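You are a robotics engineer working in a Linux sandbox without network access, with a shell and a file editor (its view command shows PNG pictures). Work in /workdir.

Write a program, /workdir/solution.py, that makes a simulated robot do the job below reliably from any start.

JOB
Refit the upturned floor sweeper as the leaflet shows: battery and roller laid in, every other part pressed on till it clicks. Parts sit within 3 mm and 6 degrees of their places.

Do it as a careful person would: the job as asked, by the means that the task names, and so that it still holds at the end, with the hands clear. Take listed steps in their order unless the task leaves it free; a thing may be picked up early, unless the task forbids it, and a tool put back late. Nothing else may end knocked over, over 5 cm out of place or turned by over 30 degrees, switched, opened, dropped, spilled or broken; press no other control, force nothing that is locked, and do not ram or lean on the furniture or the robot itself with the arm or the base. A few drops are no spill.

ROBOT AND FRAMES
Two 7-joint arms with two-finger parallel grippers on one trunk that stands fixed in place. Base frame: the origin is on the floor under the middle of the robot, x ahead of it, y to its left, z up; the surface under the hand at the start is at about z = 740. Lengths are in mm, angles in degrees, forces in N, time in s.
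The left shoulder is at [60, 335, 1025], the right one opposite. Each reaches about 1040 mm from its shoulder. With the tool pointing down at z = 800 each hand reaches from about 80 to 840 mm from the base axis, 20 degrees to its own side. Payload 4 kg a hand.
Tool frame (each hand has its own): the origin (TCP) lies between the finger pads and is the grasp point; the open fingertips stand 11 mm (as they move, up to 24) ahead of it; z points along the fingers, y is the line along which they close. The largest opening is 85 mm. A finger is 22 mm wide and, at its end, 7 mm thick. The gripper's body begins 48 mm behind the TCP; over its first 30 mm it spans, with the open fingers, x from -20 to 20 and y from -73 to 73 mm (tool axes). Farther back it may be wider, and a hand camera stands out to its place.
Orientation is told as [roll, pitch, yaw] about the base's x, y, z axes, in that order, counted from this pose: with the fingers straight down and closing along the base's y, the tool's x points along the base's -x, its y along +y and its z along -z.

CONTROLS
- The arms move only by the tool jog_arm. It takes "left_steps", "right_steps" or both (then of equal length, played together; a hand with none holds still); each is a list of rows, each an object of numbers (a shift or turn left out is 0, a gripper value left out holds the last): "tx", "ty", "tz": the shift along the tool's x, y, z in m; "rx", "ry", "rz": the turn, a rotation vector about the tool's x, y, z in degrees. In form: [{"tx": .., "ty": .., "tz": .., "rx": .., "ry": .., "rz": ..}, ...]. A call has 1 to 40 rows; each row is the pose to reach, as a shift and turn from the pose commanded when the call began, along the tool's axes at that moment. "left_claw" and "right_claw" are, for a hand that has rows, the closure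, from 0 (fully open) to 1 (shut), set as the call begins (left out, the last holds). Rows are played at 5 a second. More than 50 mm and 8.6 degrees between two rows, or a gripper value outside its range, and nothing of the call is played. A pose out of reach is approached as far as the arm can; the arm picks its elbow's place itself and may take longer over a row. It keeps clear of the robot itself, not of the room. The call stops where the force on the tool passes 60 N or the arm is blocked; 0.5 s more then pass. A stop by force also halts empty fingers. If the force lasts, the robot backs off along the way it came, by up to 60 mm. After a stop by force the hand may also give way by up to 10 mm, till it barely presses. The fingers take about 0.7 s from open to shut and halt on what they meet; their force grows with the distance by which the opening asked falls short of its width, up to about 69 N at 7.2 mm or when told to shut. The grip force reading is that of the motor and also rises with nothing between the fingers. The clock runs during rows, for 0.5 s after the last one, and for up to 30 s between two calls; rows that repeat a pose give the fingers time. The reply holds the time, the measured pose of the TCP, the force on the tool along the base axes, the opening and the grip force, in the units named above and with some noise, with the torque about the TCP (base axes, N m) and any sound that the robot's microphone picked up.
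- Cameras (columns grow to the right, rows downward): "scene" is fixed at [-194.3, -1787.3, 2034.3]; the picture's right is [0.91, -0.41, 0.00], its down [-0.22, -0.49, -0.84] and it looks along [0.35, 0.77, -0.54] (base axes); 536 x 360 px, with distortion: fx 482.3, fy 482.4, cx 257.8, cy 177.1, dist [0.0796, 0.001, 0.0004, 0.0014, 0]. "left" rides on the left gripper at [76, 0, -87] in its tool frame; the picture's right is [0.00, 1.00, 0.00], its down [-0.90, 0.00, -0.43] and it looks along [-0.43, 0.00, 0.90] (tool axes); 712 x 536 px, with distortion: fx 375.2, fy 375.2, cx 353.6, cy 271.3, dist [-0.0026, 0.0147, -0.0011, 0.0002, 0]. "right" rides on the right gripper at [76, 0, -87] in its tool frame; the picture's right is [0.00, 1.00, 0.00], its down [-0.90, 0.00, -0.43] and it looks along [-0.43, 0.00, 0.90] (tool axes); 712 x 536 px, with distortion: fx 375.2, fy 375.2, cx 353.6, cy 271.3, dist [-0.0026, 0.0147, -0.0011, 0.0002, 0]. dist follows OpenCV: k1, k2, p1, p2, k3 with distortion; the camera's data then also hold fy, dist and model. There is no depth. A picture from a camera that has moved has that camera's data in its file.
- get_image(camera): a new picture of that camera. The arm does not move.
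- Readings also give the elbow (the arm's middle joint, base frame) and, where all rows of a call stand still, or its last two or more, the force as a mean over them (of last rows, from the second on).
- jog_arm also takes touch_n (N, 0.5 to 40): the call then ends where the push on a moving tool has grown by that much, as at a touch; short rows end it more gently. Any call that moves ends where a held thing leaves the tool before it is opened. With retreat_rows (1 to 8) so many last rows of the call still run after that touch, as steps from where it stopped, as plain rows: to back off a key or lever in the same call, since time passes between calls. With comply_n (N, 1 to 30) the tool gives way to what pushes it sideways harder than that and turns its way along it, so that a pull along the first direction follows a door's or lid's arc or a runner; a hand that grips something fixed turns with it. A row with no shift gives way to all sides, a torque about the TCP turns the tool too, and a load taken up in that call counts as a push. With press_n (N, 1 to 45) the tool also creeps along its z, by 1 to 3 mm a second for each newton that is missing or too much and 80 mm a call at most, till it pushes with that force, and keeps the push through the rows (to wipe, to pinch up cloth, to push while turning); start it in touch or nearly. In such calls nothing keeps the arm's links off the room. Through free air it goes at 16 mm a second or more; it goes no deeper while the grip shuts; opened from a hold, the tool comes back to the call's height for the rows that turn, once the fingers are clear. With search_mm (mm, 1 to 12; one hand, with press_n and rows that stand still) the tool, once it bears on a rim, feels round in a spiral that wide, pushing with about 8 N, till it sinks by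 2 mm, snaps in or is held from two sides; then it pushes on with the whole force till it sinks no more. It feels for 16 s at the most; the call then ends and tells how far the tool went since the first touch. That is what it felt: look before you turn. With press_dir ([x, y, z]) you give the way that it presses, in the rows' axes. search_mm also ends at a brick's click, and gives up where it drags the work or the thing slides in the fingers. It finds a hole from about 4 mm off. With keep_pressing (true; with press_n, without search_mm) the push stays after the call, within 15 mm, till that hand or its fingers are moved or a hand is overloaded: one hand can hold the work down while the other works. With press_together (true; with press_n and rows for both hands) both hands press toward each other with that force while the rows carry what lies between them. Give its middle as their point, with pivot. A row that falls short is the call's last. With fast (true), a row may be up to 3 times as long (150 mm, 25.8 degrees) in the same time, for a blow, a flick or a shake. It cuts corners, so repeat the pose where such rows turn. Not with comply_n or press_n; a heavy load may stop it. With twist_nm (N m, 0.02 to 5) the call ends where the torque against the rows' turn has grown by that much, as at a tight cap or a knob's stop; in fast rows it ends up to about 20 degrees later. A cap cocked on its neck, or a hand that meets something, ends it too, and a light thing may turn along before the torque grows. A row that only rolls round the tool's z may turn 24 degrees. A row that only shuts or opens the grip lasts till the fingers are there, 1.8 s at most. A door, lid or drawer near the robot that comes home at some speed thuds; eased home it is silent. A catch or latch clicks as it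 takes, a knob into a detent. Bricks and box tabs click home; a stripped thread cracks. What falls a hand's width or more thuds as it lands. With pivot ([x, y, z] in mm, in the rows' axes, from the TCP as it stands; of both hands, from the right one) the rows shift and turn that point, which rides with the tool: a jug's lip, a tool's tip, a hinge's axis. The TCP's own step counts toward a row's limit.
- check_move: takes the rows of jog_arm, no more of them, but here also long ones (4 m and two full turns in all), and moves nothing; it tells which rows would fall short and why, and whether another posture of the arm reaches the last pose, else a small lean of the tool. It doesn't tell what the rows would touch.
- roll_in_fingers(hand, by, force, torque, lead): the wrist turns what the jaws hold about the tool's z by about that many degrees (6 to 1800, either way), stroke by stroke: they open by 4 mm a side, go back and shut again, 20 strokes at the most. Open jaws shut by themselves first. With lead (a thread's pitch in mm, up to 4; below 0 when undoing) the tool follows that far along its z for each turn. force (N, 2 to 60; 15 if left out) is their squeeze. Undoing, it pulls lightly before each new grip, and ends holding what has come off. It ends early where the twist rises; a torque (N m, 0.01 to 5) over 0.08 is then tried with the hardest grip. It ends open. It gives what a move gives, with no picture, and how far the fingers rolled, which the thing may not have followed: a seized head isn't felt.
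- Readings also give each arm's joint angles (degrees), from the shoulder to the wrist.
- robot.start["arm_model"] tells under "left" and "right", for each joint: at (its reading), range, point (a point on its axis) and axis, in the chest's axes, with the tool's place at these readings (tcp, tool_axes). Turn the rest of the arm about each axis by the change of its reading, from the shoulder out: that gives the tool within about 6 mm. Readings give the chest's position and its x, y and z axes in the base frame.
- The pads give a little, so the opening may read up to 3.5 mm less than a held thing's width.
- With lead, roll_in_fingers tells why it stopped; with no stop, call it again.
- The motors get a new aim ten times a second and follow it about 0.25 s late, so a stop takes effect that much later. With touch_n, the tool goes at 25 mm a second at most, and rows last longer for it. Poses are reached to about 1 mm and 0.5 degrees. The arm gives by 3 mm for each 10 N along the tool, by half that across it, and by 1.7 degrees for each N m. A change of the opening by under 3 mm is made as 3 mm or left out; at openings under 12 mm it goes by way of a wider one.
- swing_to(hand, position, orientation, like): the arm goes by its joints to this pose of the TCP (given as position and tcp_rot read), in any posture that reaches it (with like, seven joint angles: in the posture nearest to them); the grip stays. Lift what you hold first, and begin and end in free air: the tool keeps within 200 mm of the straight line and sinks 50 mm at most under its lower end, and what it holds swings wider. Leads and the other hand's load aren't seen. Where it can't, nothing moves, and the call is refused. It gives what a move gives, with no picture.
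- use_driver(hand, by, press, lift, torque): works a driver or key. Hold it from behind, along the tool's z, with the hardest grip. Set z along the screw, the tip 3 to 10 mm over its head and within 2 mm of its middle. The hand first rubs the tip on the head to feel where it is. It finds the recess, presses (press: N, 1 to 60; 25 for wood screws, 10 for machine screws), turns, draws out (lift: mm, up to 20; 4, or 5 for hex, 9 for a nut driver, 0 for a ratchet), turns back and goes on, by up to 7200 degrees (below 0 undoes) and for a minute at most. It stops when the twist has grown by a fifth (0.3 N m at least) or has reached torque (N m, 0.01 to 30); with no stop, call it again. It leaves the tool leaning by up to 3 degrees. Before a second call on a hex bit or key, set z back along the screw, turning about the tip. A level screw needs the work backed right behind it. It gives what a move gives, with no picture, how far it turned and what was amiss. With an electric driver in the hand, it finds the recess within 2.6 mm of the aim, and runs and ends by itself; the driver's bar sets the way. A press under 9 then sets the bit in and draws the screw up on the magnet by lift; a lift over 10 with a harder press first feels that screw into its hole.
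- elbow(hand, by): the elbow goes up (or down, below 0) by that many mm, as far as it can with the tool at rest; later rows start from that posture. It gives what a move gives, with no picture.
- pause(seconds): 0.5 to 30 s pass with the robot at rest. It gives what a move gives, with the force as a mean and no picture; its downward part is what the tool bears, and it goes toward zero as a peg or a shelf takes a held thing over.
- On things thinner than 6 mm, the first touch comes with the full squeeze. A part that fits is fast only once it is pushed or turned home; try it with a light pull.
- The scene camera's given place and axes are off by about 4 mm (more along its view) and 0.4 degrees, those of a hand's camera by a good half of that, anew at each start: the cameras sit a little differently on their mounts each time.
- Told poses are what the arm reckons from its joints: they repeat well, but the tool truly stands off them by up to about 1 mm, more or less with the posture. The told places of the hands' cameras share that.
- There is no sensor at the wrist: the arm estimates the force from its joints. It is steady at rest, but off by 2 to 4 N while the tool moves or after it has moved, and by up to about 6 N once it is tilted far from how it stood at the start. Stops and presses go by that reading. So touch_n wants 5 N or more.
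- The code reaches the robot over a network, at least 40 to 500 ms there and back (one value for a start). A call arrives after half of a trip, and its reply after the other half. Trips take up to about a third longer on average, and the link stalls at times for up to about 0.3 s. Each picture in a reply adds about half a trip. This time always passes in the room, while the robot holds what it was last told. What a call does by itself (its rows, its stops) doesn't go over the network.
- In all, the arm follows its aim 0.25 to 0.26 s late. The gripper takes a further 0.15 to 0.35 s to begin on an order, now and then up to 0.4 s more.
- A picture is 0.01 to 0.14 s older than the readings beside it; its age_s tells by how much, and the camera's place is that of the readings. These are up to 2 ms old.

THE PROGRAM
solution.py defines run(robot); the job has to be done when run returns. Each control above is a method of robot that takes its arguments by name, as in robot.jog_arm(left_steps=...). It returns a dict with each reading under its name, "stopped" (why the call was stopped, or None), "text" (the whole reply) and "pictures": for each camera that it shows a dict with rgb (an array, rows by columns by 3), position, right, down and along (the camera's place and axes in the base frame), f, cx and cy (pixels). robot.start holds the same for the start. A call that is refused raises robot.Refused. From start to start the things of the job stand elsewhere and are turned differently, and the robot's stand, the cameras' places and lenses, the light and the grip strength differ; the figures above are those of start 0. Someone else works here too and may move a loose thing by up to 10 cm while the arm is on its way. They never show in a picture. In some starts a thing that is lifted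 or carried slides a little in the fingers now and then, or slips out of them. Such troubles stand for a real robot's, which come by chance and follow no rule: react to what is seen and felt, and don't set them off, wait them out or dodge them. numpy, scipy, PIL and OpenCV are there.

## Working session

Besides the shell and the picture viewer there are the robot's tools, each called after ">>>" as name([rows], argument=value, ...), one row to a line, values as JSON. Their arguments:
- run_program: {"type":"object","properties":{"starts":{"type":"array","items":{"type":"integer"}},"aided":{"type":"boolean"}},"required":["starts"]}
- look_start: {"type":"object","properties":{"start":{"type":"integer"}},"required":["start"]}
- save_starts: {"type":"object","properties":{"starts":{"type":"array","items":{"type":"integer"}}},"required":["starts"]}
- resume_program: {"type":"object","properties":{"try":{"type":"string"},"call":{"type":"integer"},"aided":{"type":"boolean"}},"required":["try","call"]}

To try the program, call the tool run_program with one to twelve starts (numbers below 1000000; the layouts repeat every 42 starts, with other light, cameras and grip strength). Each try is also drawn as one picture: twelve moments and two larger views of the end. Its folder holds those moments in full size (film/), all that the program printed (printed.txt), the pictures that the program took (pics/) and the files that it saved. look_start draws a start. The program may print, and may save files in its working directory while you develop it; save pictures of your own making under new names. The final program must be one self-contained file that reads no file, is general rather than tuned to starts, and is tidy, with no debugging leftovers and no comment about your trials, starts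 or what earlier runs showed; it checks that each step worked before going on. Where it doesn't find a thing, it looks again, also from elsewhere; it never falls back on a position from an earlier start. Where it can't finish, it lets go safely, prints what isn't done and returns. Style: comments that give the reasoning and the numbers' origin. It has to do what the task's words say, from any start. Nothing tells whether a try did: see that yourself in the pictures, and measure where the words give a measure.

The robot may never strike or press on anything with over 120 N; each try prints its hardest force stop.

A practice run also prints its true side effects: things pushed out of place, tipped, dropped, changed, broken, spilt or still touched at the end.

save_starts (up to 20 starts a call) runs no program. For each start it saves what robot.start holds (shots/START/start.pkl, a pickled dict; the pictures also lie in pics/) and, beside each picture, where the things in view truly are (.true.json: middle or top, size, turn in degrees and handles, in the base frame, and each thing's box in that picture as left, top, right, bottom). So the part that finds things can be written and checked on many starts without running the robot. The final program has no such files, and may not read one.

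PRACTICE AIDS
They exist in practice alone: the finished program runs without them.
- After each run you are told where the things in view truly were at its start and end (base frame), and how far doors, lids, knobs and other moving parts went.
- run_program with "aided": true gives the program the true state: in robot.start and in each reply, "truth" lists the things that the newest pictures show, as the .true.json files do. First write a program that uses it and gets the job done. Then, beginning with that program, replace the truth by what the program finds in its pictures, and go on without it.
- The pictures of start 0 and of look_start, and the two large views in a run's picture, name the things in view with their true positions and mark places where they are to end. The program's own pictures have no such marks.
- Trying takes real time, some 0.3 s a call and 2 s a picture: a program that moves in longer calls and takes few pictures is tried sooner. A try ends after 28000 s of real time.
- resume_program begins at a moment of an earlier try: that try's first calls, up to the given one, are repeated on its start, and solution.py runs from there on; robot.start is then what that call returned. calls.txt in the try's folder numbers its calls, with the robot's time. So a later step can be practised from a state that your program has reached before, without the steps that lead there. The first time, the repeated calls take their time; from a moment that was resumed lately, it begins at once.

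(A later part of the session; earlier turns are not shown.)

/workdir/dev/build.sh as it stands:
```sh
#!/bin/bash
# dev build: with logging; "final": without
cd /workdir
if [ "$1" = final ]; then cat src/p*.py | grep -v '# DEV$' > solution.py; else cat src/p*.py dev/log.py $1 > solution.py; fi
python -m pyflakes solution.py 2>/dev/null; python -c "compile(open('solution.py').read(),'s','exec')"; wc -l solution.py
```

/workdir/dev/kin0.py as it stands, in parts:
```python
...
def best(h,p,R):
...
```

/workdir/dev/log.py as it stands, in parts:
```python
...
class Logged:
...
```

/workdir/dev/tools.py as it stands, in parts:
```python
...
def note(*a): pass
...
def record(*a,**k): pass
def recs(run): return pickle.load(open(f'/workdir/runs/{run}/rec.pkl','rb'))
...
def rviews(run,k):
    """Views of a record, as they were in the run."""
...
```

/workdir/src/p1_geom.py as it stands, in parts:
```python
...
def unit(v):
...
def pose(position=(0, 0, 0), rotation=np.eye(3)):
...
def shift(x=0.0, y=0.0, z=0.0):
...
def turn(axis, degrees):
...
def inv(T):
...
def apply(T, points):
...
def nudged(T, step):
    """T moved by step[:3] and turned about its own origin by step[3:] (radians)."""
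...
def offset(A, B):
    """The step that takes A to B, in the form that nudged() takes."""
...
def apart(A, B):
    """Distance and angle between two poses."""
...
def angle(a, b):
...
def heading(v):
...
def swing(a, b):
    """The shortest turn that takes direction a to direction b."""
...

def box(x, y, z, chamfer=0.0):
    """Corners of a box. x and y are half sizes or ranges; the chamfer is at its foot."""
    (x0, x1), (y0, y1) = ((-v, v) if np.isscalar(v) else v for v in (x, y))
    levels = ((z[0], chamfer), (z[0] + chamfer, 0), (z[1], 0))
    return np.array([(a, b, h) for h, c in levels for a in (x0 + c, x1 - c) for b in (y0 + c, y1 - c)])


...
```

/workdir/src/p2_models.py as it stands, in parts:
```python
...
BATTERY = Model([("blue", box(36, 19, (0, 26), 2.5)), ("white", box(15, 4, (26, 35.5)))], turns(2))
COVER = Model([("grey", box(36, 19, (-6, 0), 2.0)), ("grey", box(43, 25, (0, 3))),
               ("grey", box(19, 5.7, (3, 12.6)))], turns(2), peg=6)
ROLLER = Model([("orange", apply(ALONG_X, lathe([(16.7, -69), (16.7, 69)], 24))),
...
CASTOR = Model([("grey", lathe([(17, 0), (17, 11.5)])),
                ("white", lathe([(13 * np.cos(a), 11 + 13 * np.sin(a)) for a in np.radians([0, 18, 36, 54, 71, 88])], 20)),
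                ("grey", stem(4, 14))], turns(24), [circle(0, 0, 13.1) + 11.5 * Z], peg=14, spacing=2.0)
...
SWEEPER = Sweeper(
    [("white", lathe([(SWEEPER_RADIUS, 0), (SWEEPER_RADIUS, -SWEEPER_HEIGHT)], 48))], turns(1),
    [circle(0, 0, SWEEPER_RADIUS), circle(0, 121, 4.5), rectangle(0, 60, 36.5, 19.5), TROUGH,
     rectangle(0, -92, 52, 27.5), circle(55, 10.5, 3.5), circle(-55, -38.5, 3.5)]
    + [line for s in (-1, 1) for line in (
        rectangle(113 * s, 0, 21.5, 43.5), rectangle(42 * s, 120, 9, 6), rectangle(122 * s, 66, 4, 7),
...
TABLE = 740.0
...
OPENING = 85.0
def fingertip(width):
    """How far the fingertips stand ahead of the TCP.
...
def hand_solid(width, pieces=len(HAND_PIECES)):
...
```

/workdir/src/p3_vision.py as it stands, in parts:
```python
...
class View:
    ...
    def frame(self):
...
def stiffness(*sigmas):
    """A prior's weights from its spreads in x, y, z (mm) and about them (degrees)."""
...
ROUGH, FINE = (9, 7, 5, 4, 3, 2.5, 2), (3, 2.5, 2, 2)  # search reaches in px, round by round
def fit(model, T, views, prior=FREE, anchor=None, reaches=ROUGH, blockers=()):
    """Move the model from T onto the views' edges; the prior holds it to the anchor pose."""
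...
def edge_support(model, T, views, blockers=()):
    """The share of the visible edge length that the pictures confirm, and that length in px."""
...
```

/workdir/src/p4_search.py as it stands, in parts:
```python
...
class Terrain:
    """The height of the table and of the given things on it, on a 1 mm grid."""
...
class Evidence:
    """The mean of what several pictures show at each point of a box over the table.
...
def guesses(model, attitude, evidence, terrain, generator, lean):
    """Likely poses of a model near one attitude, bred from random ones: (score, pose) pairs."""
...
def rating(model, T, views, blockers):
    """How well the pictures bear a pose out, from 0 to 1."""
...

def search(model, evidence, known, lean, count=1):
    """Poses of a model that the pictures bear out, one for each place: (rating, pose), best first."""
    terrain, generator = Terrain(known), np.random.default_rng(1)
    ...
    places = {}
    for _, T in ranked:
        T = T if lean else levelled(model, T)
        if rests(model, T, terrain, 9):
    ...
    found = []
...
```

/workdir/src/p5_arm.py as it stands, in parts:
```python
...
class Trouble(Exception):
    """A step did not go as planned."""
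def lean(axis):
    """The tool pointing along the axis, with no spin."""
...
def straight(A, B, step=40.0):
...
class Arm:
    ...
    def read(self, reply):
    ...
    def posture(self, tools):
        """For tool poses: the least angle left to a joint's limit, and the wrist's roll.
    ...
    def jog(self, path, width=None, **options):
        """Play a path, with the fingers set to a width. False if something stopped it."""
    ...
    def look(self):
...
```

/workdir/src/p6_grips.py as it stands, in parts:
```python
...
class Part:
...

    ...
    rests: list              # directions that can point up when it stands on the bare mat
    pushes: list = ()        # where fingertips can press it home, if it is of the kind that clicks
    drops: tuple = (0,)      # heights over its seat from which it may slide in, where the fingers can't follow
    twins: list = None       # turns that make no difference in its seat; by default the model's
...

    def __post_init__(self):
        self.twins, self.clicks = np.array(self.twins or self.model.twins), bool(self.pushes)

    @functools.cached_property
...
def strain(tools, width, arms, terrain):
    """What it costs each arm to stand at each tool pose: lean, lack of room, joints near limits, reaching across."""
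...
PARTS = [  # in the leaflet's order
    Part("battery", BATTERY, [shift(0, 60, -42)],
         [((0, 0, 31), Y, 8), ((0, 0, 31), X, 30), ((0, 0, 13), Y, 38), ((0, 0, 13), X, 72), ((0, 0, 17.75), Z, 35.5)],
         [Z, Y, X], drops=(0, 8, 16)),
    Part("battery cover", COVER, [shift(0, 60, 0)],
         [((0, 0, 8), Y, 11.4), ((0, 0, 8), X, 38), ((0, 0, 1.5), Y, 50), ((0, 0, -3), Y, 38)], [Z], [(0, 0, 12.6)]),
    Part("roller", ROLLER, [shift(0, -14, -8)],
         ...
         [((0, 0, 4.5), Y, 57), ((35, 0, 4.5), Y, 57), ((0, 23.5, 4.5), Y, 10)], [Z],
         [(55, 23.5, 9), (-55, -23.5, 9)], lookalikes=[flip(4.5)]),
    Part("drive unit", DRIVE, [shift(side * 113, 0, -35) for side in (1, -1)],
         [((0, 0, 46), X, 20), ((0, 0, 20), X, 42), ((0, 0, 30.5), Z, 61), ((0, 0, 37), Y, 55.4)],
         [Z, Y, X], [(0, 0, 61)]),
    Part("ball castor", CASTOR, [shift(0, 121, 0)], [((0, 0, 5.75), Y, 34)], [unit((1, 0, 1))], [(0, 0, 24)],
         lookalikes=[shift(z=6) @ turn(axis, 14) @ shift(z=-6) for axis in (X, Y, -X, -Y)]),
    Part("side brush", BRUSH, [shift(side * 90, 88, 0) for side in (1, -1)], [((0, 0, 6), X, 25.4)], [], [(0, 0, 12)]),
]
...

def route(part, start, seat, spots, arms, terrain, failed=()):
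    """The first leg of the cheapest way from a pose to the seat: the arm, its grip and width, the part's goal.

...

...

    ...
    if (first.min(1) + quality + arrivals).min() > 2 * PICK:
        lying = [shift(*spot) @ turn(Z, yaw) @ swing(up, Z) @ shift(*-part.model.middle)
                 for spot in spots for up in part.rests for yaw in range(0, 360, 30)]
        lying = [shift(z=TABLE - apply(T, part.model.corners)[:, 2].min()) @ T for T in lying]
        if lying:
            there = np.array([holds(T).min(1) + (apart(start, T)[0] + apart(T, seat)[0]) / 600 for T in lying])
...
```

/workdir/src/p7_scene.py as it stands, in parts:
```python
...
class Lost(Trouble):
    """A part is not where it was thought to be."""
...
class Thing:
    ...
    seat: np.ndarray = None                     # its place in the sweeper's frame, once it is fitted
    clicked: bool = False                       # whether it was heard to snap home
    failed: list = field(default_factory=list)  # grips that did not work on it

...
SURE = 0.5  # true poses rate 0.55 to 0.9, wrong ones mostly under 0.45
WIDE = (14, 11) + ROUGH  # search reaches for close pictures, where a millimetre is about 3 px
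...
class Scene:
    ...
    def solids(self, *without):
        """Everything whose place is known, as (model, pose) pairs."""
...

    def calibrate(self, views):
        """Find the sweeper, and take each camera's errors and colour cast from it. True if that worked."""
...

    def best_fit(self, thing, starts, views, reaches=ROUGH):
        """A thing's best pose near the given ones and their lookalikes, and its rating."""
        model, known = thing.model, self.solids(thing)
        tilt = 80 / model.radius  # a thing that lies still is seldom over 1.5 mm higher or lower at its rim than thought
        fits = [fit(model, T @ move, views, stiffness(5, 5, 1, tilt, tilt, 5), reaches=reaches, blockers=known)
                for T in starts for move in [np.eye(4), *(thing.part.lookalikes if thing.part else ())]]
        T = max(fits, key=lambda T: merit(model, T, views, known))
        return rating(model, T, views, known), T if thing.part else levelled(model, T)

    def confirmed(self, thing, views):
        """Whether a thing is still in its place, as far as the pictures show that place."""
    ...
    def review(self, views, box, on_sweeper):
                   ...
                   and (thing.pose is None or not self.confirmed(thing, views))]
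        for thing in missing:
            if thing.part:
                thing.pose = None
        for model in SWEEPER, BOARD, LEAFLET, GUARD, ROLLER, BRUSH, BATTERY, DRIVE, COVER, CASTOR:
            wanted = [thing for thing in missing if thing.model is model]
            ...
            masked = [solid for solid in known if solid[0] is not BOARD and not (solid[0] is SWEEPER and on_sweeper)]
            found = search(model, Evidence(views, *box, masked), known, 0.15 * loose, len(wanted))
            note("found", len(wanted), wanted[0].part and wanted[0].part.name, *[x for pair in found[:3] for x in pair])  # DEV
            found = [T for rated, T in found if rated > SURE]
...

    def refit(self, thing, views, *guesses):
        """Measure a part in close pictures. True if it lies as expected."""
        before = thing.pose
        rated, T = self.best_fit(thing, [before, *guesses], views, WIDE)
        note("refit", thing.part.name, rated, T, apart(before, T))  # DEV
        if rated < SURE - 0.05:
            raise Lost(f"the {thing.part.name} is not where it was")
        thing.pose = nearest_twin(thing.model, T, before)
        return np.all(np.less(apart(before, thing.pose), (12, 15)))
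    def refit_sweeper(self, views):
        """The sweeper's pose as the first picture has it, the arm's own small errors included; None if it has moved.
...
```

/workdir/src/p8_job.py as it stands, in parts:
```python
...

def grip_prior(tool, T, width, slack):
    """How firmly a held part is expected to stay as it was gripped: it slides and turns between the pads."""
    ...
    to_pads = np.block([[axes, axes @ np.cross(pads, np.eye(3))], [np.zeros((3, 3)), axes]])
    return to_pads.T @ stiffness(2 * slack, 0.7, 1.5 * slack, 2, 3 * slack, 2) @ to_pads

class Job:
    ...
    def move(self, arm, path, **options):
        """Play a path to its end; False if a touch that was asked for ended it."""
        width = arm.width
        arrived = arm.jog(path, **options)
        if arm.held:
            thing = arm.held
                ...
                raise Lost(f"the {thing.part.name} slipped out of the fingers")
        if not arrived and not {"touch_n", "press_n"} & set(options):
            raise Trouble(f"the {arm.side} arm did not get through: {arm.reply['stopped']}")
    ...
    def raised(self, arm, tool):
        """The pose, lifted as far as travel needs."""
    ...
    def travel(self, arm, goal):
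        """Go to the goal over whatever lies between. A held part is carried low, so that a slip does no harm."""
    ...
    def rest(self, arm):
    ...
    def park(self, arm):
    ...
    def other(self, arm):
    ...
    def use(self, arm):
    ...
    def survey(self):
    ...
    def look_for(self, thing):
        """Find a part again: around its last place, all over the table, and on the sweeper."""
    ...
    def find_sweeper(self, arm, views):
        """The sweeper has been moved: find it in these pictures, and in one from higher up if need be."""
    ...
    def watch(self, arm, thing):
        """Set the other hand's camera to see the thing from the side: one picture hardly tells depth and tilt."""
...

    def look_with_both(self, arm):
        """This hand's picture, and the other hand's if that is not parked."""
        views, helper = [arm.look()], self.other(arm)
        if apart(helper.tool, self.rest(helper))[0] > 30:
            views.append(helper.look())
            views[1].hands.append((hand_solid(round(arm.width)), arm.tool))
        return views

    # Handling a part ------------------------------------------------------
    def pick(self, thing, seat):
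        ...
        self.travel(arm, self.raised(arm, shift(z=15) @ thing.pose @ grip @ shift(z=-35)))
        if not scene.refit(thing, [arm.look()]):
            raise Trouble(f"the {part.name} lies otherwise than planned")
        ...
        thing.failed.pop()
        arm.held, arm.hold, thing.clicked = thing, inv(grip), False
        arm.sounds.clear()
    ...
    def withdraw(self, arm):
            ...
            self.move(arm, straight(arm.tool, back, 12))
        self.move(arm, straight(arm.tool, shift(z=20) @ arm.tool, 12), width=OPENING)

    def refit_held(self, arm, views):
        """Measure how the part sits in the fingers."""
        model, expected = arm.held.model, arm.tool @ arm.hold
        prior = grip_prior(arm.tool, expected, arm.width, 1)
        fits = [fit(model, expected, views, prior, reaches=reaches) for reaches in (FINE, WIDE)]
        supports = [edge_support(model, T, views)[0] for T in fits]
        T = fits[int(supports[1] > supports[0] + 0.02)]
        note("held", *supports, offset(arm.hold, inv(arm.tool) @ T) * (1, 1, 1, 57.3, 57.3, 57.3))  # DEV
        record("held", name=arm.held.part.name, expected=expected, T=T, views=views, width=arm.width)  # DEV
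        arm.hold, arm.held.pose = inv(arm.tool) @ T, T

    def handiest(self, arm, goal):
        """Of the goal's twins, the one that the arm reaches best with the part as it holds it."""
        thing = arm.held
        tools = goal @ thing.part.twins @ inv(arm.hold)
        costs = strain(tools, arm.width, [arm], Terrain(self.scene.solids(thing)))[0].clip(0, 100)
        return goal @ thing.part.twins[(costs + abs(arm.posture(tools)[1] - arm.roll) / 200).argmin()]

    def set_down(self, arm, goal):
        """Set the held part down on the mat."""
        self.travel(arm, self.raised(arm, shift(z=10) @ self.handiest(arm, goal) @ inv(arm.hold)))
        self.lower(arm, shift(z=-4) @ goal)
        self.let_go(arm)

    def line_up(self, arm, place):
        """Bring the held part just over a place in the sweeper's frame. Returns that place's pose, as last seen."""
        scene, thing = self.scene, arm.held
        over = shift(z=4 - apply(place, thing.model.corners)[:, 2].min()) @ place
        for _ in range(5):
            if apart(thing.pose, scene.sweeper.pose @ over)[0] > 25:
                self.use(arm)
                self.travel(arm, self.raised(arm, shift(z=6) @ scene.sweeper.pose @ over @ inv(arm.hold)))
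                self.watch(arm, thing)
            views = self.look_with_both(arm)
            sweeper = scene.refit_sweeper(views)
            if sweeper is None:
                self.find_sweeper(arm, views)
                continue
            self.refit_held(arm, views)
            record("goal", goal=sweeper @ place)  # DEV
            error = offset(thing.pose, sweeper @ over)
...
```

```bash
cd /workdir; cp -r src tmp/src_016; python - <<'EOF'
import re
def sub(f,a,b,n=1):
    s=open(f).read(); assert s.count(a)>=1,(f,a); open(f,'w').write(s.replace(a,b,n))
sub('src/p1_geom.py','''def box(x, y, z, chamfer=0.0):
    """Corners of a box. x and y are half sizes or ranges; the chamfer is at its foot."""''','''def box(x, y, z, foot=0.0, head=0.0):
    """Corners of a box. x and y are half sizes or ranges; foot and head are its chamfers."""''')
sub('src/p1_geom.py','levels = ((z[0], chamfer), (z[0] + chamfer, 0), (z[1], 0))','levels = ((z[0], foot), (z[0] + foot, 0), (z[1] - head, 0), (z[1], head))')
sub('src/p2_models.py','''("grey", box(43, 25, (0, 3))),
               ("grey", box(19, 5.7, (3, 12.6)))]''','''("grey", box(43, 25, (0, 3), 0.8, 0.8)),
               ("grey", box(19, 5.7, (2, 12.8), head=0.8))]''')
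# hints for the search
sub('src/p4_search.py','''def search(model, evidence, known, lean, count=1):
    """Poses of a model that the pictures bear out, one for each place: (rating, pose), best first."""''','''def search(model, evidence, known, lean, count=1, hints=()):
    """Poses of a model that the pictures bear out, one for each place: (rating, pose), best first.

    Hints are poses to try besides the search's own guesses.
    """''')
sub('src/p4_search.py','''    for _, T in ranked:
        T = T if lean''','''    for T in [*hints, *(T for _, T in ranked)]:
        T = T if lean''')
# parts
sub('src/p6_grips.py','''    pushes: list = ()        # where fingertips can press it home, if it is of the kind that clicks
''','''    push: tuple = None       # where fingertips can press it home, if it is of the kind that clicks
''')
sub('src/p6_grips.py','''        self.twins, self.clicks = np.array(self.twins or self.model.twins), bool(self.pushes)
''','''        self.twins = np.array(self.twins or self.model.twins)

    def error(self, T, seat):
        """How far the part at T is off a seat: sideways, upward, in tilt and in yaw."""
        T = min((inv(seat) @ T @ twin for twin in self.twins), key=lambda T: apart(T, np.eye(4))[1])
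        return np.array([np.linalg.norm(T[:2, 3]), T[2, 3], angle(T[:3, 2], Z), abs(heading(T[:3, 0])) * (self.model is not CASTOR)])
''')
sub('src/p6_grips.py','[Z], [(0, 0, 12.6)])','[Z], (0, 0, 12.8))')
sub('src/p6_grips.py','[(55, 23.5, 9), (-55, -23.5, 9)]','(55, 23.5, 9)')
sub('src/p6_grips.py','[(0, 0, 61)])','(0, 0, 61))')
sub('src/p6_grips.py','[(0, 0, 24)],','(0, 0, 24),')
sub('src/p6_grips.py','[], [(0, 0, 12)])','[], (0, 0, 12))')
sub('src/p6_grips.py','''        lying = [shift(*spot) @ turn(Z, yaw) @ swing(up, Z) @ shift(*-part.model.middle)
                 for spot in spots for up in part.rests for yaw in range(0, 360, 30)]
        lying = [shift(z=TABLE - apply(T, part.model.corners)[:, 2].min()) @ T for T in lying]
''','''        lying = placings(part.model, part.rests, spots)
''')
sub('src/p6_grips.py','''def route(part,''','''def placings(model, ups, spots):
    """Poses of a model on the mat: at each spot, with each of these directions up, in twelve yaws."""
    poses = [shift(*spot) @ turn(Z, yaw) @ swing(up, Z) @ shift(*-model.middle)
             for spot in spots for up in ups for yaw in range(0, 360, 30)]
    return [shift(z=TABLE - apply(T, model.corners)[:, 2].min()) @ T for T in poses]


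def route(part,''')
# scene
sub('src/p7_scene.py','''        """A thing's best pose near the given ones and their lookalikes, and its rating."""
        model, known = thing.model, self.solids(thing)
        tilt = 80 / model.radius  # a thing that lies still is seldom over 1.5 mm higher or lower at its rim than thought
        fits = [fit(model, T @ move, views, stiffness(5, 5, 1, tilt, tilt, 5), reaches=reaches, blockers=known)
                for T in starts for move in [np.eye(4), *(thing.part.lookalikes if thing.part else ())]]
''','''        """A thing's best pose near the given ones and their lookalikes, and its rating."""
        model, known = thing.model, self.solids(thing)
        # A thing at rest is seldom much higher or lower than thought, in its middle or at its rim.
        height = 0.05 if thing.clicked else 1.0
        prior = stiffness(5, 5, height, *[80 * height / model.radius] * 2, 5)
        if thing.part and not thing.clicked:
            starts = [T @ move for move in [np.eye(4), *thing.part.lookalikes] for T in starts]
        fits = [fit(model, T, views, prior, reaches=reaches, blockers=known) for T in starts]
''')
sub('src/p7_scene.py','''        rated, T = self.best_fit(thing, [before, *guesses], views, WIDE)
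''','''        rated, T = self.best_fit(thing, [before, *guesses], views, WIDE)
        # A fit only finds edges within about 4 mm, so it starts again from all around its result.
        steps = [np.r_[5 * side, 0, 0, 0] for side in (X, -X, Y, -Y)] + [np.r_[[0] * 5, k * 0.12] for k in (0, -2, -1, 1, 2)]
        rated, T = self.best_fit(thing, [nudged(T, step) for step in steps], views, WIDE)
''')
sub('src/p7_scene.py','''        for thing in missing:
            if thing.part:
                thing.pose = None
        for model in''','''        for thing in missing:
            if thing.part:
                thing.pose = None
        for model in''')
sub('src/p7_scene.py','''            found = search(model, Evidence(views, *box, masked), known, 0.15 * loose, len(wanted))
''','''            hints = [self.sweeper.pose @ seat for seat in self.free_seats(wanted[0].part)] if loose and on_sweeper else []
            found = search(model, Evidence(views, *box, masked), known, 0.15 * loose, len(wanted), hints)
''')
sub('src/p7_scene.py','''    def calibrate(self, views):''','''    def free_seats(self, part):
        return [seat for seat in part.seats if not any(seat is thing.seat for thing in self.parts)]

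    def calibrate(self, views):''')
s=open('src/p8_job.py').read()
i=s.index('    def refit_held(self')
s=s[:i]+'''    def refit_held(self, arm, views):
        """Measure how the part sits in the fingers. It may have slid or swung between the pads."""
        model, expected = arm.held.model, arm.tool @ arm.hold
        pads = arm.tool @ shift(z=fingertip(arm.width) - 5)
        slides = [np.eye(4), shift(4), shift(-4), shift(z=4), shift(z=9), turn(Y, 8), turn(Y, -8), turn(Y, 18), turn(Y, -18)]
        starts = [pads @ slide @ inv(pads) @ expected for slide in slides]
        fits = [fit(model, T, views, grip_prior(arm.tool, T, arm.width), reaches=reaches)
                for T, reaches in [(expected, FINE)] + [(T, WIDE) for T in starts]]
        supports = np.array([edge_support(model, T, views)[0] for T in fits])
        T = fits[np.argmax(supports > supports.max() - 0.02)]  # among equals, the one that has slid least
        note("held", supports[0], supports.max(), offset(arm.hold, inv(arm.tool) @ T) * (1, 1, 1, 57.3, 57.3, 57.3))  # DEV
        record("held", name=arm.held.part.name, expected=expected, T=T, views=views, width=arm.width)  # DEV
        if supports.max() < SURE - 0.08:
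            raise Lost(f"the {arm.held.part.name} does not sit in the fingers as thought")
        arm.hold, arm.held.pose = inv(arm.tool) @ T, T

    def handiest(self, arm, goals):
        """Of these poses of the held part and their twins, the one that the arm reaches best."""
        goals = np.vstack([goal @ arm.held.part.twins for goal in goals])
        tools = goals @ inv(arm.hold)
        costs = strain(tools, arm.width, [arm], Terrain(self.scene.solids(arm.held)))[0].clip(0, 100)
        return goals[(costs + abs(arm.posture(tools)[1] - arm.roll) / 200).argmin()]

    def set_down(self, arm, goals):
        """Set the held part down on the mat, in one of these poses."""
        goal = self.handiest(arm, goals)
        self.travel(arm, self.raised(arm, shift(z=10) @ goal @ inv(arm.hold)))
        self.lower(arm, shift(z=-4) @ goal)
        self.let_go(arm)

    def line_up(self, arm, place):
        """Bring the held part just over a place in the sweeper's frame. Returns that place's pose, as last seen."""
        scene, thing = self.scene, arm.held
        over = shift(z=4 - apply(place, thing.model.corners)[:, 2].min()) @ place
        for _ in range(5):
            if apart(thing.pose, scene.sweeper.pose @ over)[0] > 25:
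                self.use(arm)
                self.travel(arm, self.raised(arm, shift(z=6) @ scene.sweeper.pose @ over @ inv(arm.hold)))
                self.watch(arm, thing)
            views, sweeper = self.look_at_sweeper(arm)
            if sweeper is None:
                continue
            self.refit_held(arm, views)
            record("goal", goal=sweeper @ place)  # DEV
            error = offset(thing.pose, sweeper @ over)
            note("error", error * (1, 1, 1, 57.3, 57.3, 57.3))  # DEV
            tool = sweeper @ over @ inv(arm.hold)
            self.move(arm, straight(arm.tool, tool, 5) + [tool])
            if np.linalg.norm(error[:2]) < 2.5 and np.linalg.norm(error[3:]) < 0.04:
                break
        else:
            raise Trouble(f"the {thing.part.name} could not be lined up")
        for _ in range(4):  # the joints stick, so that a move ends up to 1 mm off
            miss = offset(thing.pose, sweeper @ over)[:3] * (1, 1, 0)
            note("miss", miss)  # DEV
            if np.linalg.norm(miss) < 0.6:
                break
            self.move(arm, [shift(*0.6 * miss) @ arm.tool] * 2)
        return sweeper @ place

    def lower(self, arm, goal):
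        """Lower the held part straight down to its goal. Returns how far over it the part has stopped."""
        end = shift(z=goal[2, 3] - arm.held.pose[2, 3]) @ arm.tool
        self.move(arm, straight(arm.tool, end, 3) + [end], touch_n=8)
        note("down", offset(arm.held.pose, goal)[:3])  # DEV
        return arm.held.pose[2, 3] - goal[2, 3]

    def press(self, arm, force, further=0, **options):
        """Push straight down, then ease off: the arm is a spring, and would go on pushing."""
        self.move(arm, [arm.tool] * 8, press_n=force, press_dir=-Z, **options)
        if further and "snap" not in arm.sounds:
            arm.jog([shift(z=-further) @ arm.tool] * 4)
        self.move(arm, [arm.tool] * 5, press_n=4, press_dir=-Z)

    def lay_in(self, arm, seat, drop):
        """Put the held part into its seat and let go. Pressed in the grip, it would slide or roll between the pads."""
        thing, sweeper = arm.held, self.scene.sweeper
        place = inv(sweeper.pose) @ self.handiest(arm, [sweeper.pose @ shift(z=drop) @ seat])
        inside = max(3.5, thing.model.peg / 2)  # a catch holds a part up by under 2.6 mm, a rim by 5 or more
        for attempt in range(3):
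            goal = self.line_up(arm, place)
            above = arm.tool
            if self.lower(arm, goal) > inside and attempt:
                self.press(arm, 10, search_mm=4)
                note("searched", offset(thing.pose, goal)[:3])  # DEV
            if thing.pose[2, 3] - goal[2, 3] < inside:
                break
            for _ in range(2):  # the first move only takes the push off
                self.move(arm, straight(arm.tool, shift(z=above[2, 3] - arm.tool[2, 3]) @ arm.tool, 5))
        else:
            raise Trouble(f"the {thing.part.name} did not go in")
        self.let_go(arm)
        self.inspect(arm, thing, shift(z=-drop) @ place)

    def press_home(self, thing, seat):
        """Press a part that stands in its seat with the shut fingertips."""
        scene = self.scene
        tops = apply(scene.sweeper.pose @ seat, thing.part.twins[:2, :3, :3] @ thing.part.push)
        tools = np.array([shift(*top + 10 * Z) @ lean(slope * unit(top * (1, 1, 0)) - Z) @ turn(Z, yaw) @ shift(z=-fingertip(0))
                          for top in tops for slope in (0, 0.2, 0.4) for yaw in range(0, 360, 30)])
        ways = [[np.dot(apart(arm.tool, tool), (1 / 500, 1 / 300)) for tool in tools] for arm in self.arms]
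        costs = strain(tools, 0, self.arms, Terrain(scene.solids())) + ways
        if not np.isfinite(costs.min()):
            raise Trouble(f"no hand reaches the {thing.part.name} to press it")
        which, index = np.unravel_index(costs.argmin(), costs.shape)
        arm, tool = self.arms[which], inv(scene.sweeper.pose) @ tools[index]
        self.use(arm)
        self.travel(arm, self.raised(arm, shift(z=20) @ tools[index]))
        if self.look_at_sweeper(arm)[1] is None:
            raise Lost("the sweeper has been moved")
        tool = scene.sweeper.pose @ tool
        self.move(arm, straight(arm.tool, tool, 5) + [tool], width=0)
        arm.sounds.clear()
        if self.move(arm, straight(arm.tool, shift(z=-18) @ arm.tool, 3), touch_n=8):
            raise Lost(f"the fingertips did not meet the {thing.part.name}")
        # 45 N is the most that press_n gives; 7 mm further add about 9 N for a stiff catch.
        self.press(arm, 45, further=7)
        thing.presses += 1
        self.withdraw(arm)
        if "snap" not in arm.sounds:
            self.watch(arm, thing)
        self.inspect(arm, thing, seat)

    def inspect(self, arm, thing, seat):
        """Measure a part that has just been let go over its seat. A click tells that it is level and right down."""
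        thing.clicked |= "snap" in arm.sounds
        views, sweeper = self.look_at_sweeper(arm)
        self.park(self.other(arm))
        if sweeper is None:
            raise Lost("the sweeper has been moved")
        if thing.clicked:
            thing.pose = sweeper @ seat
        self.scene.refit(thing, views, sweeper @ seat)
        record("inspect", name=thing.part.name, expected=sweeper @ seat, T=thing.pose, views=views, width=arm.width)  # DEV
        thing.pose = self.scene.sweeper.pose @ inv(sweeper) @ thing.pose

    def advance(self, thing, seat):
        """One leg of a part's way: pick it up, then set it down turned or put it into its seat."""
        arm, goal = self.pick(thing, seat)
        drop = (inv(self.scene.sweeper.pose) @ goal - seat)[:3, 3]
        if np.linalg.norm(drop) < 20:
            self.lay_in(arm, seat, drop[2])
        else:
            self.set_down(arm, [goal])

    def free_hands(self):
        """After a mishap: set a part that is still held down on the mat, and draw the fingers back."""
        for arm in self.arms:
            if arm.held:
                self.use(arm)
                self.set_down(arm, placings(arm.held.model, [arm.held.pose[2, :3]], self.scene.spots(arm.held)))
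            elif arm.width < OPENING - 2:
                self.let_go(arm)

    def fit_in(self, thing):
        """Bring one part into its seat, starting over whenever something goes wrong."""
        scene, part = self.scene, thing.part
        lost = thing.pose is None
        for _ in range(12):
            try:
                self.free_hands()
                if lost and not self.look_for(thing):
                    break
                lost = False
                seat = min(scene.free_seats(part), key=lambda seat: apart(scene.sweeper.pose @ seat, thing.pose)[0])
                error = part.error(thing.pose, scene.sweeper.pose @ seat)
                note("state", part.name, error, thing.clicked)  # DEV
                # A catch holds its part a little high and askew, but a turn stays once it has clicked.
                stands_in = (error < ((3, 6, 12, 3.5) if part.push else (2.5, 2.5, 5, 5))).all()
                if thing.clicked or (stands_in and (not part.push or thing.presses == 3)):
                    thing.seat = seat
                    if part.push and not thing.clicked:
                        print(f"Not sure: the {part.name} is in its place, but was not heard to click.")
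                    elif max(error[:2]) > 3 or max(error[2:]) > 6:
                        print(f"Not sure: the {part.name} has clicked, but seems to sit askew.")
                    return
                if stands_in:
                    self.press_home(thing, seat)
                else:
                    self.advance(thing, seat)
            except Trouble as trouble:
                note("TROUBLE", trouble)  # DEV
                lost = lost or isinstance(trouble, Lost) or any(arm.held for arm in self.arms)
        raise Trouble(f"the {part.name} " + ("was not found" if thing.pose is None else "would not go into its place"))

    def run(self):
        self.survey()
        for thing in self.scene.parts:
            self.fit_in(thing)
        for arm in self.arms:
            self.park(arm)


def run(robot):
    robot = Logged(robot)  # DEV
    try:
        Job(robot).run()
    except Trouble as trouble:
        print("Not done:", trouble)
'''
open('src/p8_job.py','w').write(s)
sub('src/p8_job.py','''def grip_prior(tool, T, width, slack):''','''def grip_prior(tool, T, width):''')
sub('src/p8_job.py','stiffness(2 * slack, 0.7, 1.5 * slack, 2, 3 * slack, 2)','stiffness(2, 0.7, 1.5, 2, 3, 2)')
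sub('src/p8_job.py','''    def look_with_both(self, arm):
        """This hand's picture, and the other hand's if that is not parked."""
        views, helper = [arm.look()], self.other(arm)
        if apart(helper.tool, self.rest(helper))[0] > 30:
            views.append(helper.look())
            views[1].hands.append((hand_solid(round(arm.width)), arm.tool))
        return views
''','''    def look_at_sweeper(self, arm):
        """This hand's picture, the other's if that is not parked, and the sweeper's pose in them (None if it had moved)."""
        views, helper = [arm.look()], self.other(arm)
        if apart(helper.tool, self.rest(helper))[0] > 30:
            views.append(helper.look())
            views[1].hands.append((hand_solid(round(arm.width)), arm.tool))
        sweeper = self.scene.refit_sweeper(views)
        if sweeper is None:
            self.find_sweeper(arm, views)
        return views, sweeper
''')
sub('src/p8_job.py','arm.held, arm.hold, thing.clicked = thing, inv(grip), False','arm.held, arm.hold, thing.presses = thing, inv(grip), 0')
sub('src/p7_scene.py','''    clicked: bool = False                       # whether it was heard to snap home
''','''    presses: int = 0                            # how often it has been pressed in its seat
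    clicked: bool = False                       # whether it was heard to snap home
''')
sub('src/p8_job.py','''        width = arm.width
        arrived = arm.jog(path, **options)
''','''        width, feeling = arm.width, {"touch_n", "press_n"} & set(options)
        arrived = arm.jog(path, **options)
        if not (arrived or feeling or arm.reply["stopped"]) and apart(arm.tool, path[-1])[0] < 30:
            arrived = arm.jog(straight(arm.tool, path[-1], 10) + path[-1:], **options)  # the arm was only late
''')
sub('src/p8_job.py','''        if not arrived and not {"touch_n", "press_n"} & set(options):''','''        if not (arrived or feeling):''')
EOF
dev/build.sh; grep -n "pushes\|\.clicks\|look_with_both" src/*.py
```

```text
1767 solution.py
```

```bash
cd /workdir; python - <<'EOF'
def sub(f,a,b,n=1):
    s=open(f).read(); assert s.count(a)>=1,(f,a); open(f,'w').write(s.replace(a,b,n))
sub('src/p7_scene.py','''    def best_fit(self, thing, starts, views, reaches=ROUGH):
        """A thing's best pose near the given ones and their lookalikes, and its rating."""''','''    def best_fit(self, thing, poses, views, close=False):
        """A thing's best pose near the given ones and their lookalikes, and its rating."""''')
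sub('src/p7_scene.py','''        if thing.part and not thing.clicked:
            starts = [T @ move for move in [np.eye(4), *thing.part.lookalikes] for T in starts]
        fits = [fit(model, T, views, prior, reaches=reaches, blockers=known) for T in starts]
''','''        starts = list(poses)
        if thing.part and not thing.clicked:
            starts += [T @ move for T in poses for move in thing.part.lookalikes]
        if close:  # in a close picture, a fit only finds edges within about 4 mm
            steps = [np.r_[5 * side, 0, 0, 0] for side in (X, -X, Y, -Y)] + [np.r_[0, 0, 0, 0.12 * k * Z] for k in (-2, -1, 1, 2)]
            starts += [nudged(T, step) for T in poses for step in steps]
        fits = [fit(model, T, views, prior, reaches=WIDE if close else ROUGH, blockers=known) for T in starts]
''')
sub('src/p7_scene.py','''        rated, T = self.best_fit(thing, [before, *guesses], views, WIDE)
        # A fit only finds edges within about 4 mm, so it starts again from all around its result.
        steps = [np.r_[5 * side, 0, 0, 0] for side in (X, -X, Y, -Y)] + [np.r_[[0] * 5, k * 0.12] for k in (0, -2, -1, 1, 2)]
        rated, T = self.best_fit(thing, [nudged(T, step) for step in steps], views, WIDE)
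''','''        rated, T = self.best_fit(thing, [before, *guesses], views, close=True)
''')
sub('src/p8_job.py','''        self.move(arm, straight(arm.tool, shift(z=20) @ arm.tool, 12), width=OPENING)''','''        up = shift(z=20) @ arm.tool
        self.move(arm, straight(arm.tool, up, 12) + [up] * 3, width=OPENING)''')
sub('src/p8_job.py','''        if thing.clicked:
            thing.pose = sweeper @ seat
        self.scene.refit(thing, views, sweeper @ seat)
''','''        self.scene.refit(thing, views, [sweeper @ seat] + [thing.pose] * (not thing.clicked))
''')
sub('src/p8_job.py','''        if not scene.refit(thing, [arm.look()]):''','''        if not scene.refit(thing, [arm.look()], [thing.pose]):''')
sub('src/p7_scene.py','''    def refit(self, thing, views, *guesses):
        """Measure a part in close pictures. True if it lies as expected."""
        before = thing.pose
        rated, T = self.best_fit(thing, [before, *guesses], views, close=True)
''','''    def refit(self, thing, views, guesses):
        """Measure a part in close pictures. True if it lies as the first guess has it."""
        before = guesses[0]
        rated, T = self.best_fit(thing, guesses, views, close=True)
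''')
EOF
dev/build.sh
cat > dev/t29.py <<'EOF'
exec(open('/workdir/dev/tools.py').read())
# offline: new inspect and held fits on recorded pictures
for run in sys.argv[1:]:
  R=recs(run); goal=None
  for kind,n,k in R:
    if kind=='goal': goal=k['goal']
    if kind=='inspect':
        V=rviews(run,k); part=[p for p in PARTS if p.name==k['name']][0]
        sc=Scene(); th=[t for t in sc.parts if t.part is part][0]
        st=[t for t in V[0].truth if t['name']=='floor sweeper'][0]
        S=fit(SWEEPER,shift(*st['centre'][:2],810)@turn(Z,st['yaw']),V[:1],stiffness(10,10,1.5,.5,.5,5),reaches=WIDE); sc.sweeper.pose=S
        line=f"{run[4:]} {n} {k['name'][:12]:12}"
        for clicked,views in ((False,V),(True,V[:1])):
            th.clicked=clicked; t0=time.time()
            r,T=sc.best_fit(th,[k['expected']],views,close=True)
            line+=f" | {r:.2f} {part.error(T,k['expected']).round(1)} {time.time()-t0:.1f}s"
        print(line)
EOF
OMP_NUM_THREADS=1 python dev/t29.py 016_start3 016_start0 016_start10
```

```text
1767 solution.py
start3 46 battery      | 0.75 [ 0.5 -0.3  0.4  0. ] 0.2s | 0.75 [ 0.4 -0.   0.   0.1] 0.1s
start3 67 battery cove | 0.79 [0.1 0.8 1.1 0.1] 0.3s | 0.75 [0.2 0.  0.  0.1] 0.1s
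start3 88 roller       | 0.74 [0.3 0.4 0.7 0.3] 0.4s | 0.76 [0.4 0.  0.  0.4] 0.1s
start3 162 roller guard | 0.74 [0.1 0.3 0.2 0. ] 0.6s | 0.73 [0. 0. 0. 0.] 0.2s
start3 204 drive unit   | 0.71 [0.7 0.3 0.6 0. ] 0.3s | 0.74 [0.9 0.  0.  0.1] 0.1s
start3 238 drive unit   | 0.70 [1.7 0.4 1.8 0.1] 0.3s | 0.74 [0.8 0.  0.  0. ] 0.1s
start3 277 ball castor  | 0.83 [0.2 0.5 2.7 0. ] 0.4s | 0.79 [ 0.5 -0.   0.1  0. ] 0.1s
start3 289 ball castor  | 0.75 [0.7 0.4 3.4 0. ] 0.4s | 0.78 [ 0.1 -0.   0.   0. ] 0.1s
start3 310 side brush   | 0.75 [0.2 0.  0.3 0.2] 0.4s | 0.77 [ 0.2 -0.   0.   0.2] 0.2s
start3 331 side brush   | 0.75 [0.2 0.1 0.2 8. ] 0.3s | 0.74 [ 0.1 -0.   0.1  8. ] 0.2s
start0 44 battery      | 0.84 [ 0.8 -0.6  0.8  0.3] 0.2s | 0.85 [0.7 0.  0.  0.5] 0.1s
start0 66 battery cove | 0.82 [0.1 0.8 0.6 0. ] 0.2s | 0.79 [0. 0. 0. 0.] 0.1s
start0 84 roller       | 0.80 [0.9 0.1 0.5 0. ] 0.4s | 0.78 [0.9 0.  0.  0. ] 0.1s
start0 104 roller guard | 0.77 [0.2 0.6 0.1 0.1] 0.5s | 0.71 [0.2 0.1 0.  0. ] 0.2s
start0 141 drive unit   | 0.73 [0.9 0.1 0.3 0.1] 0.3s | 0.77 [1.  0.  0.  0.1] 0.1s
start0 173 drive unit   | 0.66 [0.6 0.5 0.6 0.1] 0.3s | 0.76 [0.8 0.  0.  0.1] 0.1s
start0 216 ball castor  | 0.78 [0.6 0.5 3.2 0. ] 0.4s | 0.69 [0.1 0.  0.1 0. ] 0.1s
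start0 249 side brush   | 0.77 [0.1 0.2 0.6 2.7] 0.3s | 0.79 [ 0.1 -0.   0.   2.8] 0.2s
start0 276 side brush   | 0.78 [ 0.1 -0.1  0.8  0.7] 0.3s | 0.79 [ 0.1 -0.   0.   0.7] 0.2s
start10 47 battery      | 0.67 [ 0.8 -0.4  0.3  0. ] 0.2s | 0.72 [ 0.8 -0.   0.   0.1] 0.1s
start10 80 battery cove | 0.83 [0.1 0.7 0.9 0. ] 0.2s | 0.79 [0.1 0.  0.  0. ] 0.1s
start10 101 roller       | 0.74 [0.9 0.6 0.6 0. ] 0.4s | 0.77 [1. 0. 0. 0.] 0.1s
start10 127 roller guard | 0.75 [0.1 0.8 0.6 0. ] 0.6s | 0.71 [0.3 0.1 0.  0. ] 0.2s
start10 152 drive unit   | 0.73 [0.7 1.4 0.5 0. ] 0.3s | 0.75 [0.8 0.  0.  0. ] 0.1s
start10 182 drive unit   | 0.70 [0.8 0.4 0.4 0. ] 0.3s | 0.68 [0.9 0.  0.  0. ] 0.1s
start10 208 ball castor  | 0.72 [0.7 0.4 4.7 0. ] 0.4s | 0.64 [ 0.4 -0.   0.1  0. ] 0.1s
start10 228 side brush   | 0.72 [ 0.1 -0.1  0.1  0.1] 0.4s | 0.75 [ 0.1 -0.   0.   0.1] 0.2s
start10 250 side brush   | 0.74 [ 0.1 -0.3  0.4  0.2] 0.3s | 0.72 [ 0.1 -0.   0.   0.1] 0.1s
```

>>> run_program(starts=[46,48,49,50,51,55,56,59,64,69,71,72], aided=true)

```text
start 46: the simulator could not run this start; take another

start 48: the simulator could not run this start; take another

start 49: the program did not end by itself; ended at 54 s after 26 calls; force stops 0; side effects: none; picture: runs/018_start49/film.png
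truly, at the start (base frame, mm): floor sweeper middle [610.0, -34.0, 775.0], turned -91.0 degrees; battery pack middle [731.0, 218.0, 776.0], turned -100.0 degrees; brush roller middle [617.0, 362.0, 775.0], turned 174.0 degrees; battery cover middle [724.0, -271.0, 761.0], turned -86.0 degrees; roller guard middle [540.0, -426.0, 759.0], turned 137.0 degrees; drive unit middle [519.0, 263.0, 779.0], turned 102.0 degrees; side brush middle [640.0, 234.0, 759.0], turned -100.0 degrees; drive unit middle [490.0, -290.0, 779.0], turned -176.0 degrees; side brush middle [633.0, -278.0, 759.0], turned -86.0 degrees; ball castor middle [736.0, 359.0, 762.0], turned 38.0 degrees; guard board middle [625.0, -319.0, 749.0], turned -86.0 degrees; roller board middle [635.0, 270.0, 749.0], turned -100.0 degrees
truly, at the end (base frame, mm): floor sweeper middle [610.0, -34.0, 775.0], turned -91.0 degrees; brush roller middle [617.0, 362.0, 775.0], turned 174.0 degrees; battery cover middle [724.0, -271.0, 761.0], turned -86.0 degrees; roller guard middle [540.0, -426.0, 759.0], turned 137.0 degrees; drive unit middle [519.0, 263.0, 779.0], turned 102.0 degrees; side brush middle [640.0, 234.0, 759.0], turned -100.0 degrees; drive unit middle [490.0, -290.0, 779.0], turned -176.0 degrees; side brush middle [633.0, -278.0, 759.0], turned -86.0 degrees; ball castor middle [736.0, 359.0, 762.0], turned 38.0 degrees; guard board middle [625.0, -319.0, 749.0], turned -86.0 degrees

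start 50: the simulator could not run this start; take another

start 51: the program did not end by itself; ended at 58 s after 26 calls; force stops 0; side effects: none; picture: runs/018_start51/film.png
truly, at the start (base frame, mm): floor sweeper middle [641.0, 8.0, 775.0], turned -87.0 degrees; battery pack middle [730.0, 255.0, 776.0], turned -100.0 degrees; brush roller middle [575.0, 416.0, 775.0], turned -177.0 degrees; battery cover middle [751.0, -230.0, 761.0], turned -88.0 degrees; roller guard middle [613.0, -337.0, 759.0], turned 2.0 degrees; drive unit middle [514.0, 341.0, 779.0], turned 87.0 degrees; side brush middle [639.0, 271.0, 759.0], turned -100.0 degrees; drive unit middle [744.0, -331.0, 779.0], turned -135.0 degrees; side brush middle [660.0, -233.0, 759.0], turned -88.0 degrees; ball castor middle [744.0, 352.0, 763.0], turned -100.0 degrees; guard board middle [651.0, -274.0, 749.0], turned -88.0 degrees; roller board middle [635.0, 307.0, 749.0], turned -100.0 degrees
truly, at the end (base frame, mm): floor sweeper middle [641.0, 8.0, 775.0], turned -87.0 degrees; brush roller middle [575.0, 416.0, 775.0], turned -177.0 degrees; battery cover middle [751.0, -230.0, 761.0], turned -88.0 degrees; roller guard middle [613.0, -337.0, 759.0], turned 2.0 degrees; drive unit middle [514.0, 341.0, 779.0], turned 87.0 degrees; side brush middle [639.0, 271.0, 759.0], turned -100.0 degrees; drive unit middle [744.0, -331.0, 779.0], turned -135.0 degrees; side brush middle [660.0, -233.0, 759.0], turned -88.0 degrees; guard board middle [651.0, -274.0, 749.0], turned -88.0 degrees

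start 55: the simulator could not run this start; take another

start 56: the program crashed; ended at 692 s after 267 calls; force stops 0; side effects: sweeper drive1 is still touched; picture: runs/018_start56/film.png
truly, at the start (base frame, mm): floor sweeper middle [593.0, 102.0, 775.0], turned -88.0 degrees; battery pack middle [675.0, 386.0, 776.0], turned -88.0 degrees; brush roller middle [508.0, 593.0, 757.0], turned -171.0 degrees; battery cover middle [682.0, -130.0, 761.0], turned -90.0 degrees; roller guard middle [543.0, -281.0, 757.0], turned 152.0 degrees; drive unit middle [451.0, 324.0, 779.0], turned -129.0 degrees; side brush middle [583.0, 382.0, 759.0], turned -88.0 degrees; drive unit middle [464.0, -132.0, 779.0], turned -25.0 degrees; side brush middle [591.0, -130.0, 759.0], turned -90.0 degrees; ball castor middle [668.0, 483.0, 763.0], turned -88.0 degrees; roller board middle [571.0, 417.0, 749.0], turned -88.0 degrees; guard board middle [580.0, -170.0, 749.0], turned -90.0 degrees
truly, at the end (base frame, mm): floor sweeper middle [596.0, 96.0, 775.0], turned -93.0 degrees; brush roller middle [582.0, 97.0, 802.0], turned -93.0 degrees; battery cover middle [656.0, 93.0, 814.0], turned -93.0 degrees; roller guard middle [582.0, 96.0, 812.0], turned -93.0 degrees; drive unit middle [582.0, 578.0, 1090.0], turned 150.0 degrees; side brush middle [583.0, 382.0, 759.0], turned -88.0 degrees; drive unit middle [464.0, -132.0, 779.0], turned -27.0 degrees; side brush middle [591.0, -130.0, 759.0], turned -90.0 degrees; ball castor middle [668.0, 483.0, 763.0], turned -88.0 degrees; roller board middle [571.0, 417.0, 749.0], turned -88.0 degrees
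truly, parts that move: pizza box right front ear turns from 90 (shut) to 0 (open) degrees: -0 at the start, -0 to -0 on the way, -0 at the end
Traceback (most recent call last):
  File "solution.py", line 1725, in run
    Job(robot).run()
    ~~~~~~~~~~~~~~^^
  File "solution.py", line 1717, in run
    self.fit_in(thing)
    ~~~~~~~~~~~^^^^^^^
  File "solution.py", line 1708, in fit_in
    self.advance(thing, seat)
    ~~~~~~~~~~~~^^^^^^^^^^^^^
  File "solution.py", line 1670, in advance
    self.lay_in(arm, seat, drop[2])
    ~~~~~~~~~~~^^^^^^^^^^^^^^^^^^^^
  File "solution.py", line 1611, in lay_in
    goal = self.line_up(arm, place)
  File "solution.py", line 1568, in line_up
    self.travel(arm, self.raised(arm, shift(z=6) @ scene.sweeper.pose @ over @ inv(arm.hold)))
    ~~~~~~~~~~~^^^^^^^^^^^^^^^^^^^^^^^^^^^^^^^^^^^^^^^^^^^^^^^^^^^^^^^^^^^^^^^^^^^^^^^^^^^^^^^
  File "solution.py", line 1358, in travel
    self.untangle(arm)
    ~~~~~~~~~~~~~^^^^^
  File "solution.py", line 1374, in untangle
    arm.swing(self.rest(arm))
    ~~~~~~~~~^^^^^^^^^^^^^^^^
  File "solution.py", line 940, in swing
    self.read(self.robot.swing_to(hand=self.side, position=goal[:3, 3].tolist(), orientation=angles.tolist(),
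              ~~~~~~~~~~~~~~~~~~~^^^^^^^^^^^^^^^^^^^^^^^^^^^^^^^^^^^^^^^^^^^^^^^^^^^^^^^^^^^^^^^^^^^^^^^^^^^^
  File "solution.py", line 1753, in call
    r = getattr(self._r, name)(**k); self._n += 1
Refused: it found no way there; nothing moved

start 59: the program ran to its end; ended at 1024 s after 392 calls; force stops 0; side effects: none; picture: runs/018_start59/film.png
truly, at the start (base frame, mm): floor sweeper middle [573.0, -80.0, 775.0], turned -92.0 degrees; battery pack middle [674.0, 161.0, 776.0], turned -97.0 degrees; brush roller middle [539.0, 276.0, 775.0], turned -7.0 degrees; battery cover middle [707.0, -326.0, 761.0], turned -91.0 degrees; roller guard middle [563.0, -426.0, 759.0], turned -1.0 degrees; drive unit middle [445.0, 198.0, 779.0], turned 139.0 degrees; side brush middle [582.0, 172.0, 759.0], turned -97.0 degrees; drive unit middle [473.0, -333.0, 779.0], turned -154.0 degrees; side brush middle [616.0, -324.0, 759.0], turned -91.0 degrees; ball castor middle [687.0, 311.0, 755.0], turned 95.0 degrees; guard board middle [604.0, -364.0, 749.0], turned -91.0 degrees; roller board middle [576.0, 208.0, 749.0], turned -97.0 degrees
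truly, at the end (base frame, mm): floor sweeper middle [577.0, -80.0, 775.0], turned -91.0 degrees; brush roller middle [563.0, -80.0, 802.0], turned -91.0 degrees; battery cover middle [637.0, -81.0, 814.0], turned -91.0 degrees; roller guard middle [563.0, -79.0, 812.0], turned 89.0 degrees; drive unit middle [579.0, 33.0, 806.0], turned -91.0 degrees; side brush middle [677.0, 8.0, 812.0], turned -91.0 degrees; drive unit middle [575.0, -193.0, 806.0], turned 89.0 degrees; side brush middle [674.0, -172.0, 812.0], turned -92.0 degrees; ball castor middle [698.0, -82.0, 815.0], turned 5.0 degrees; guard board middle [604.0, -364.0, 749.0], turned -91.0 degrees
truly, parts that move: pizza box right front ear turns from 90 (shut) to 0 (open) degrees: -0 at the start, -0 to -0 on the way, -0 at the end

start 64: the program did not end by itself; ended at 58 s after 26 calls; force stops 0; side effects: none; picture: runs/018_start64/film.png
truly, at the start (base frame, mm): floor sweeper middle [543.0, 110.0, 775.0], turned -90.0 degrees; battery pack middle [625.0, 389.0, 776.0], turned -85.0 degrees; brush roller middle [523.0, 465.0, 775.0], turned 1.0 degrees; battery cover middle [654.0, -133.0, 761.0], turned -90.0 degrees; roller guard middle [512.0, -235.0, 759.0], turned 0.0 degrees; drive unit middle [390.0, 321.0, 779.0], turned -131.0 degrees; side brush middle [533.0, 381.0, 759.0], turned -85.0 degrees; drive unit middle [415.0, -153.0, 779.0], turned 171.0 degrees; side brush middle [563.0, -133.0, 759.0], turned -90.0 degrees; ball castor middle [687.0, 514.0, 759.0], turned -118.0 degrees; guard board middle [552.0, -173.0, 749.0], turned -90.0 degrees; roller board middle [520.0, 415.0, 749.0], turned -85.0 degrees
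truly, at the end (base frame, mm): floor sweeper middle [543.0, 110.0, 775.0], turned -90.0 degrees; battery pack middle [625.0, 389.0, 776.0], turned -85.0 degrees; brush roller middle [523.0, 465.0, 775.0], turned 1.0 degrees; battery cover middle [654.0, -133.0, 761.0], turned -90.0 degrees; roller guard middle [512.0, -235.0, 759.0], turned 0.0 degrees; drive unit middle [390.0, 321.0, 779.0], turned -131.0 degrees; side brush middle [533.0, 381.0, 759.0], turned -85.0 degrees; drive unit middle [415.0, -153.0, 779.0], turned 171.0 degrees; side brush middle [563.0, -133.0, 759.0], turned -90.0 degrees; ball castor middle [687.0, 514.0, 759.0], turned -118.0 degrees; guard board middle [552.0, -173.0, 749.0], turned -90.0 degrees; roller board middle [520.0, 415.0, 749.0], turned -85.0 degrees

start 69: the simulator could not run this start; take another

start 71: the program ran to its end; ended at 868 s after 340 calls; force stops 0; side effects: none; picture: runs/018_start71/film.png
truly, at the start (base frame, mm): floor sweeper middle [664.0, -29.0, 775.0], turned 94.0 degrees; battery pack middle [733.0, 225.0, 776.0], turned -90.0 degrees; brush roller middle [868.0, 348.0, 757.0], turned -88.0 degrees; battery cover middle [727.0, -290.0, 761.0], turned -96.0 degrees; roller guard middle [575.0, -377.0, 759.0], turned -6.0 degrees; drive unit middle [625.0, 336.0, 779.0], turned 73.0 degrees; side brush middle [641.0, 225.0, 759.0], turned -90.0 degrees; drive unit middle [525.0, -286.0, 779.0], turned 163.0 degrees; side brush middle [636.0, -281.0, 759.0], turned -96.0 degrees; ball castor middle [730.0, 322.0, 763.0], turned -90.0 degrees; roller board middle [630.0, 260.0, 749.0], turned -90.0 degrees; guard board middle [621.0, -319.0, 749.0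], turned -96.0 degrees
truly, at the end (base frame, mm): floor sweeper middle [665.0, -29.0, 775.0], turned 94.0 degrees; brush roller middle [679.0, -28.0, 802.0], turned 94.0 degrees; battery cover middle [605.0, -33.0, 814.0], turned -86.0 degrees; roller guard middle [679.0, -28.0, 812.0], turned -86.0 degrees; drive unit middle [657.0, 84.0, 806.0], turned 94.0 degrees; side brush middle [577.0, 46.0, 812.0], turned -146.0 degrees; drive unit middle [673.0, -142.0, 806.0], turned 94.0 degrees; side brush middle [588.0, -115.0, 812.0], turned -25.0 degrees; ball castor middle [545.0, -38.0, 815.0], turned -122.0 degrees; guard board middle [621.0, -319.0, 749.0], turned -96.0 degrees

start 72: the simulator could not run this start; take another
```

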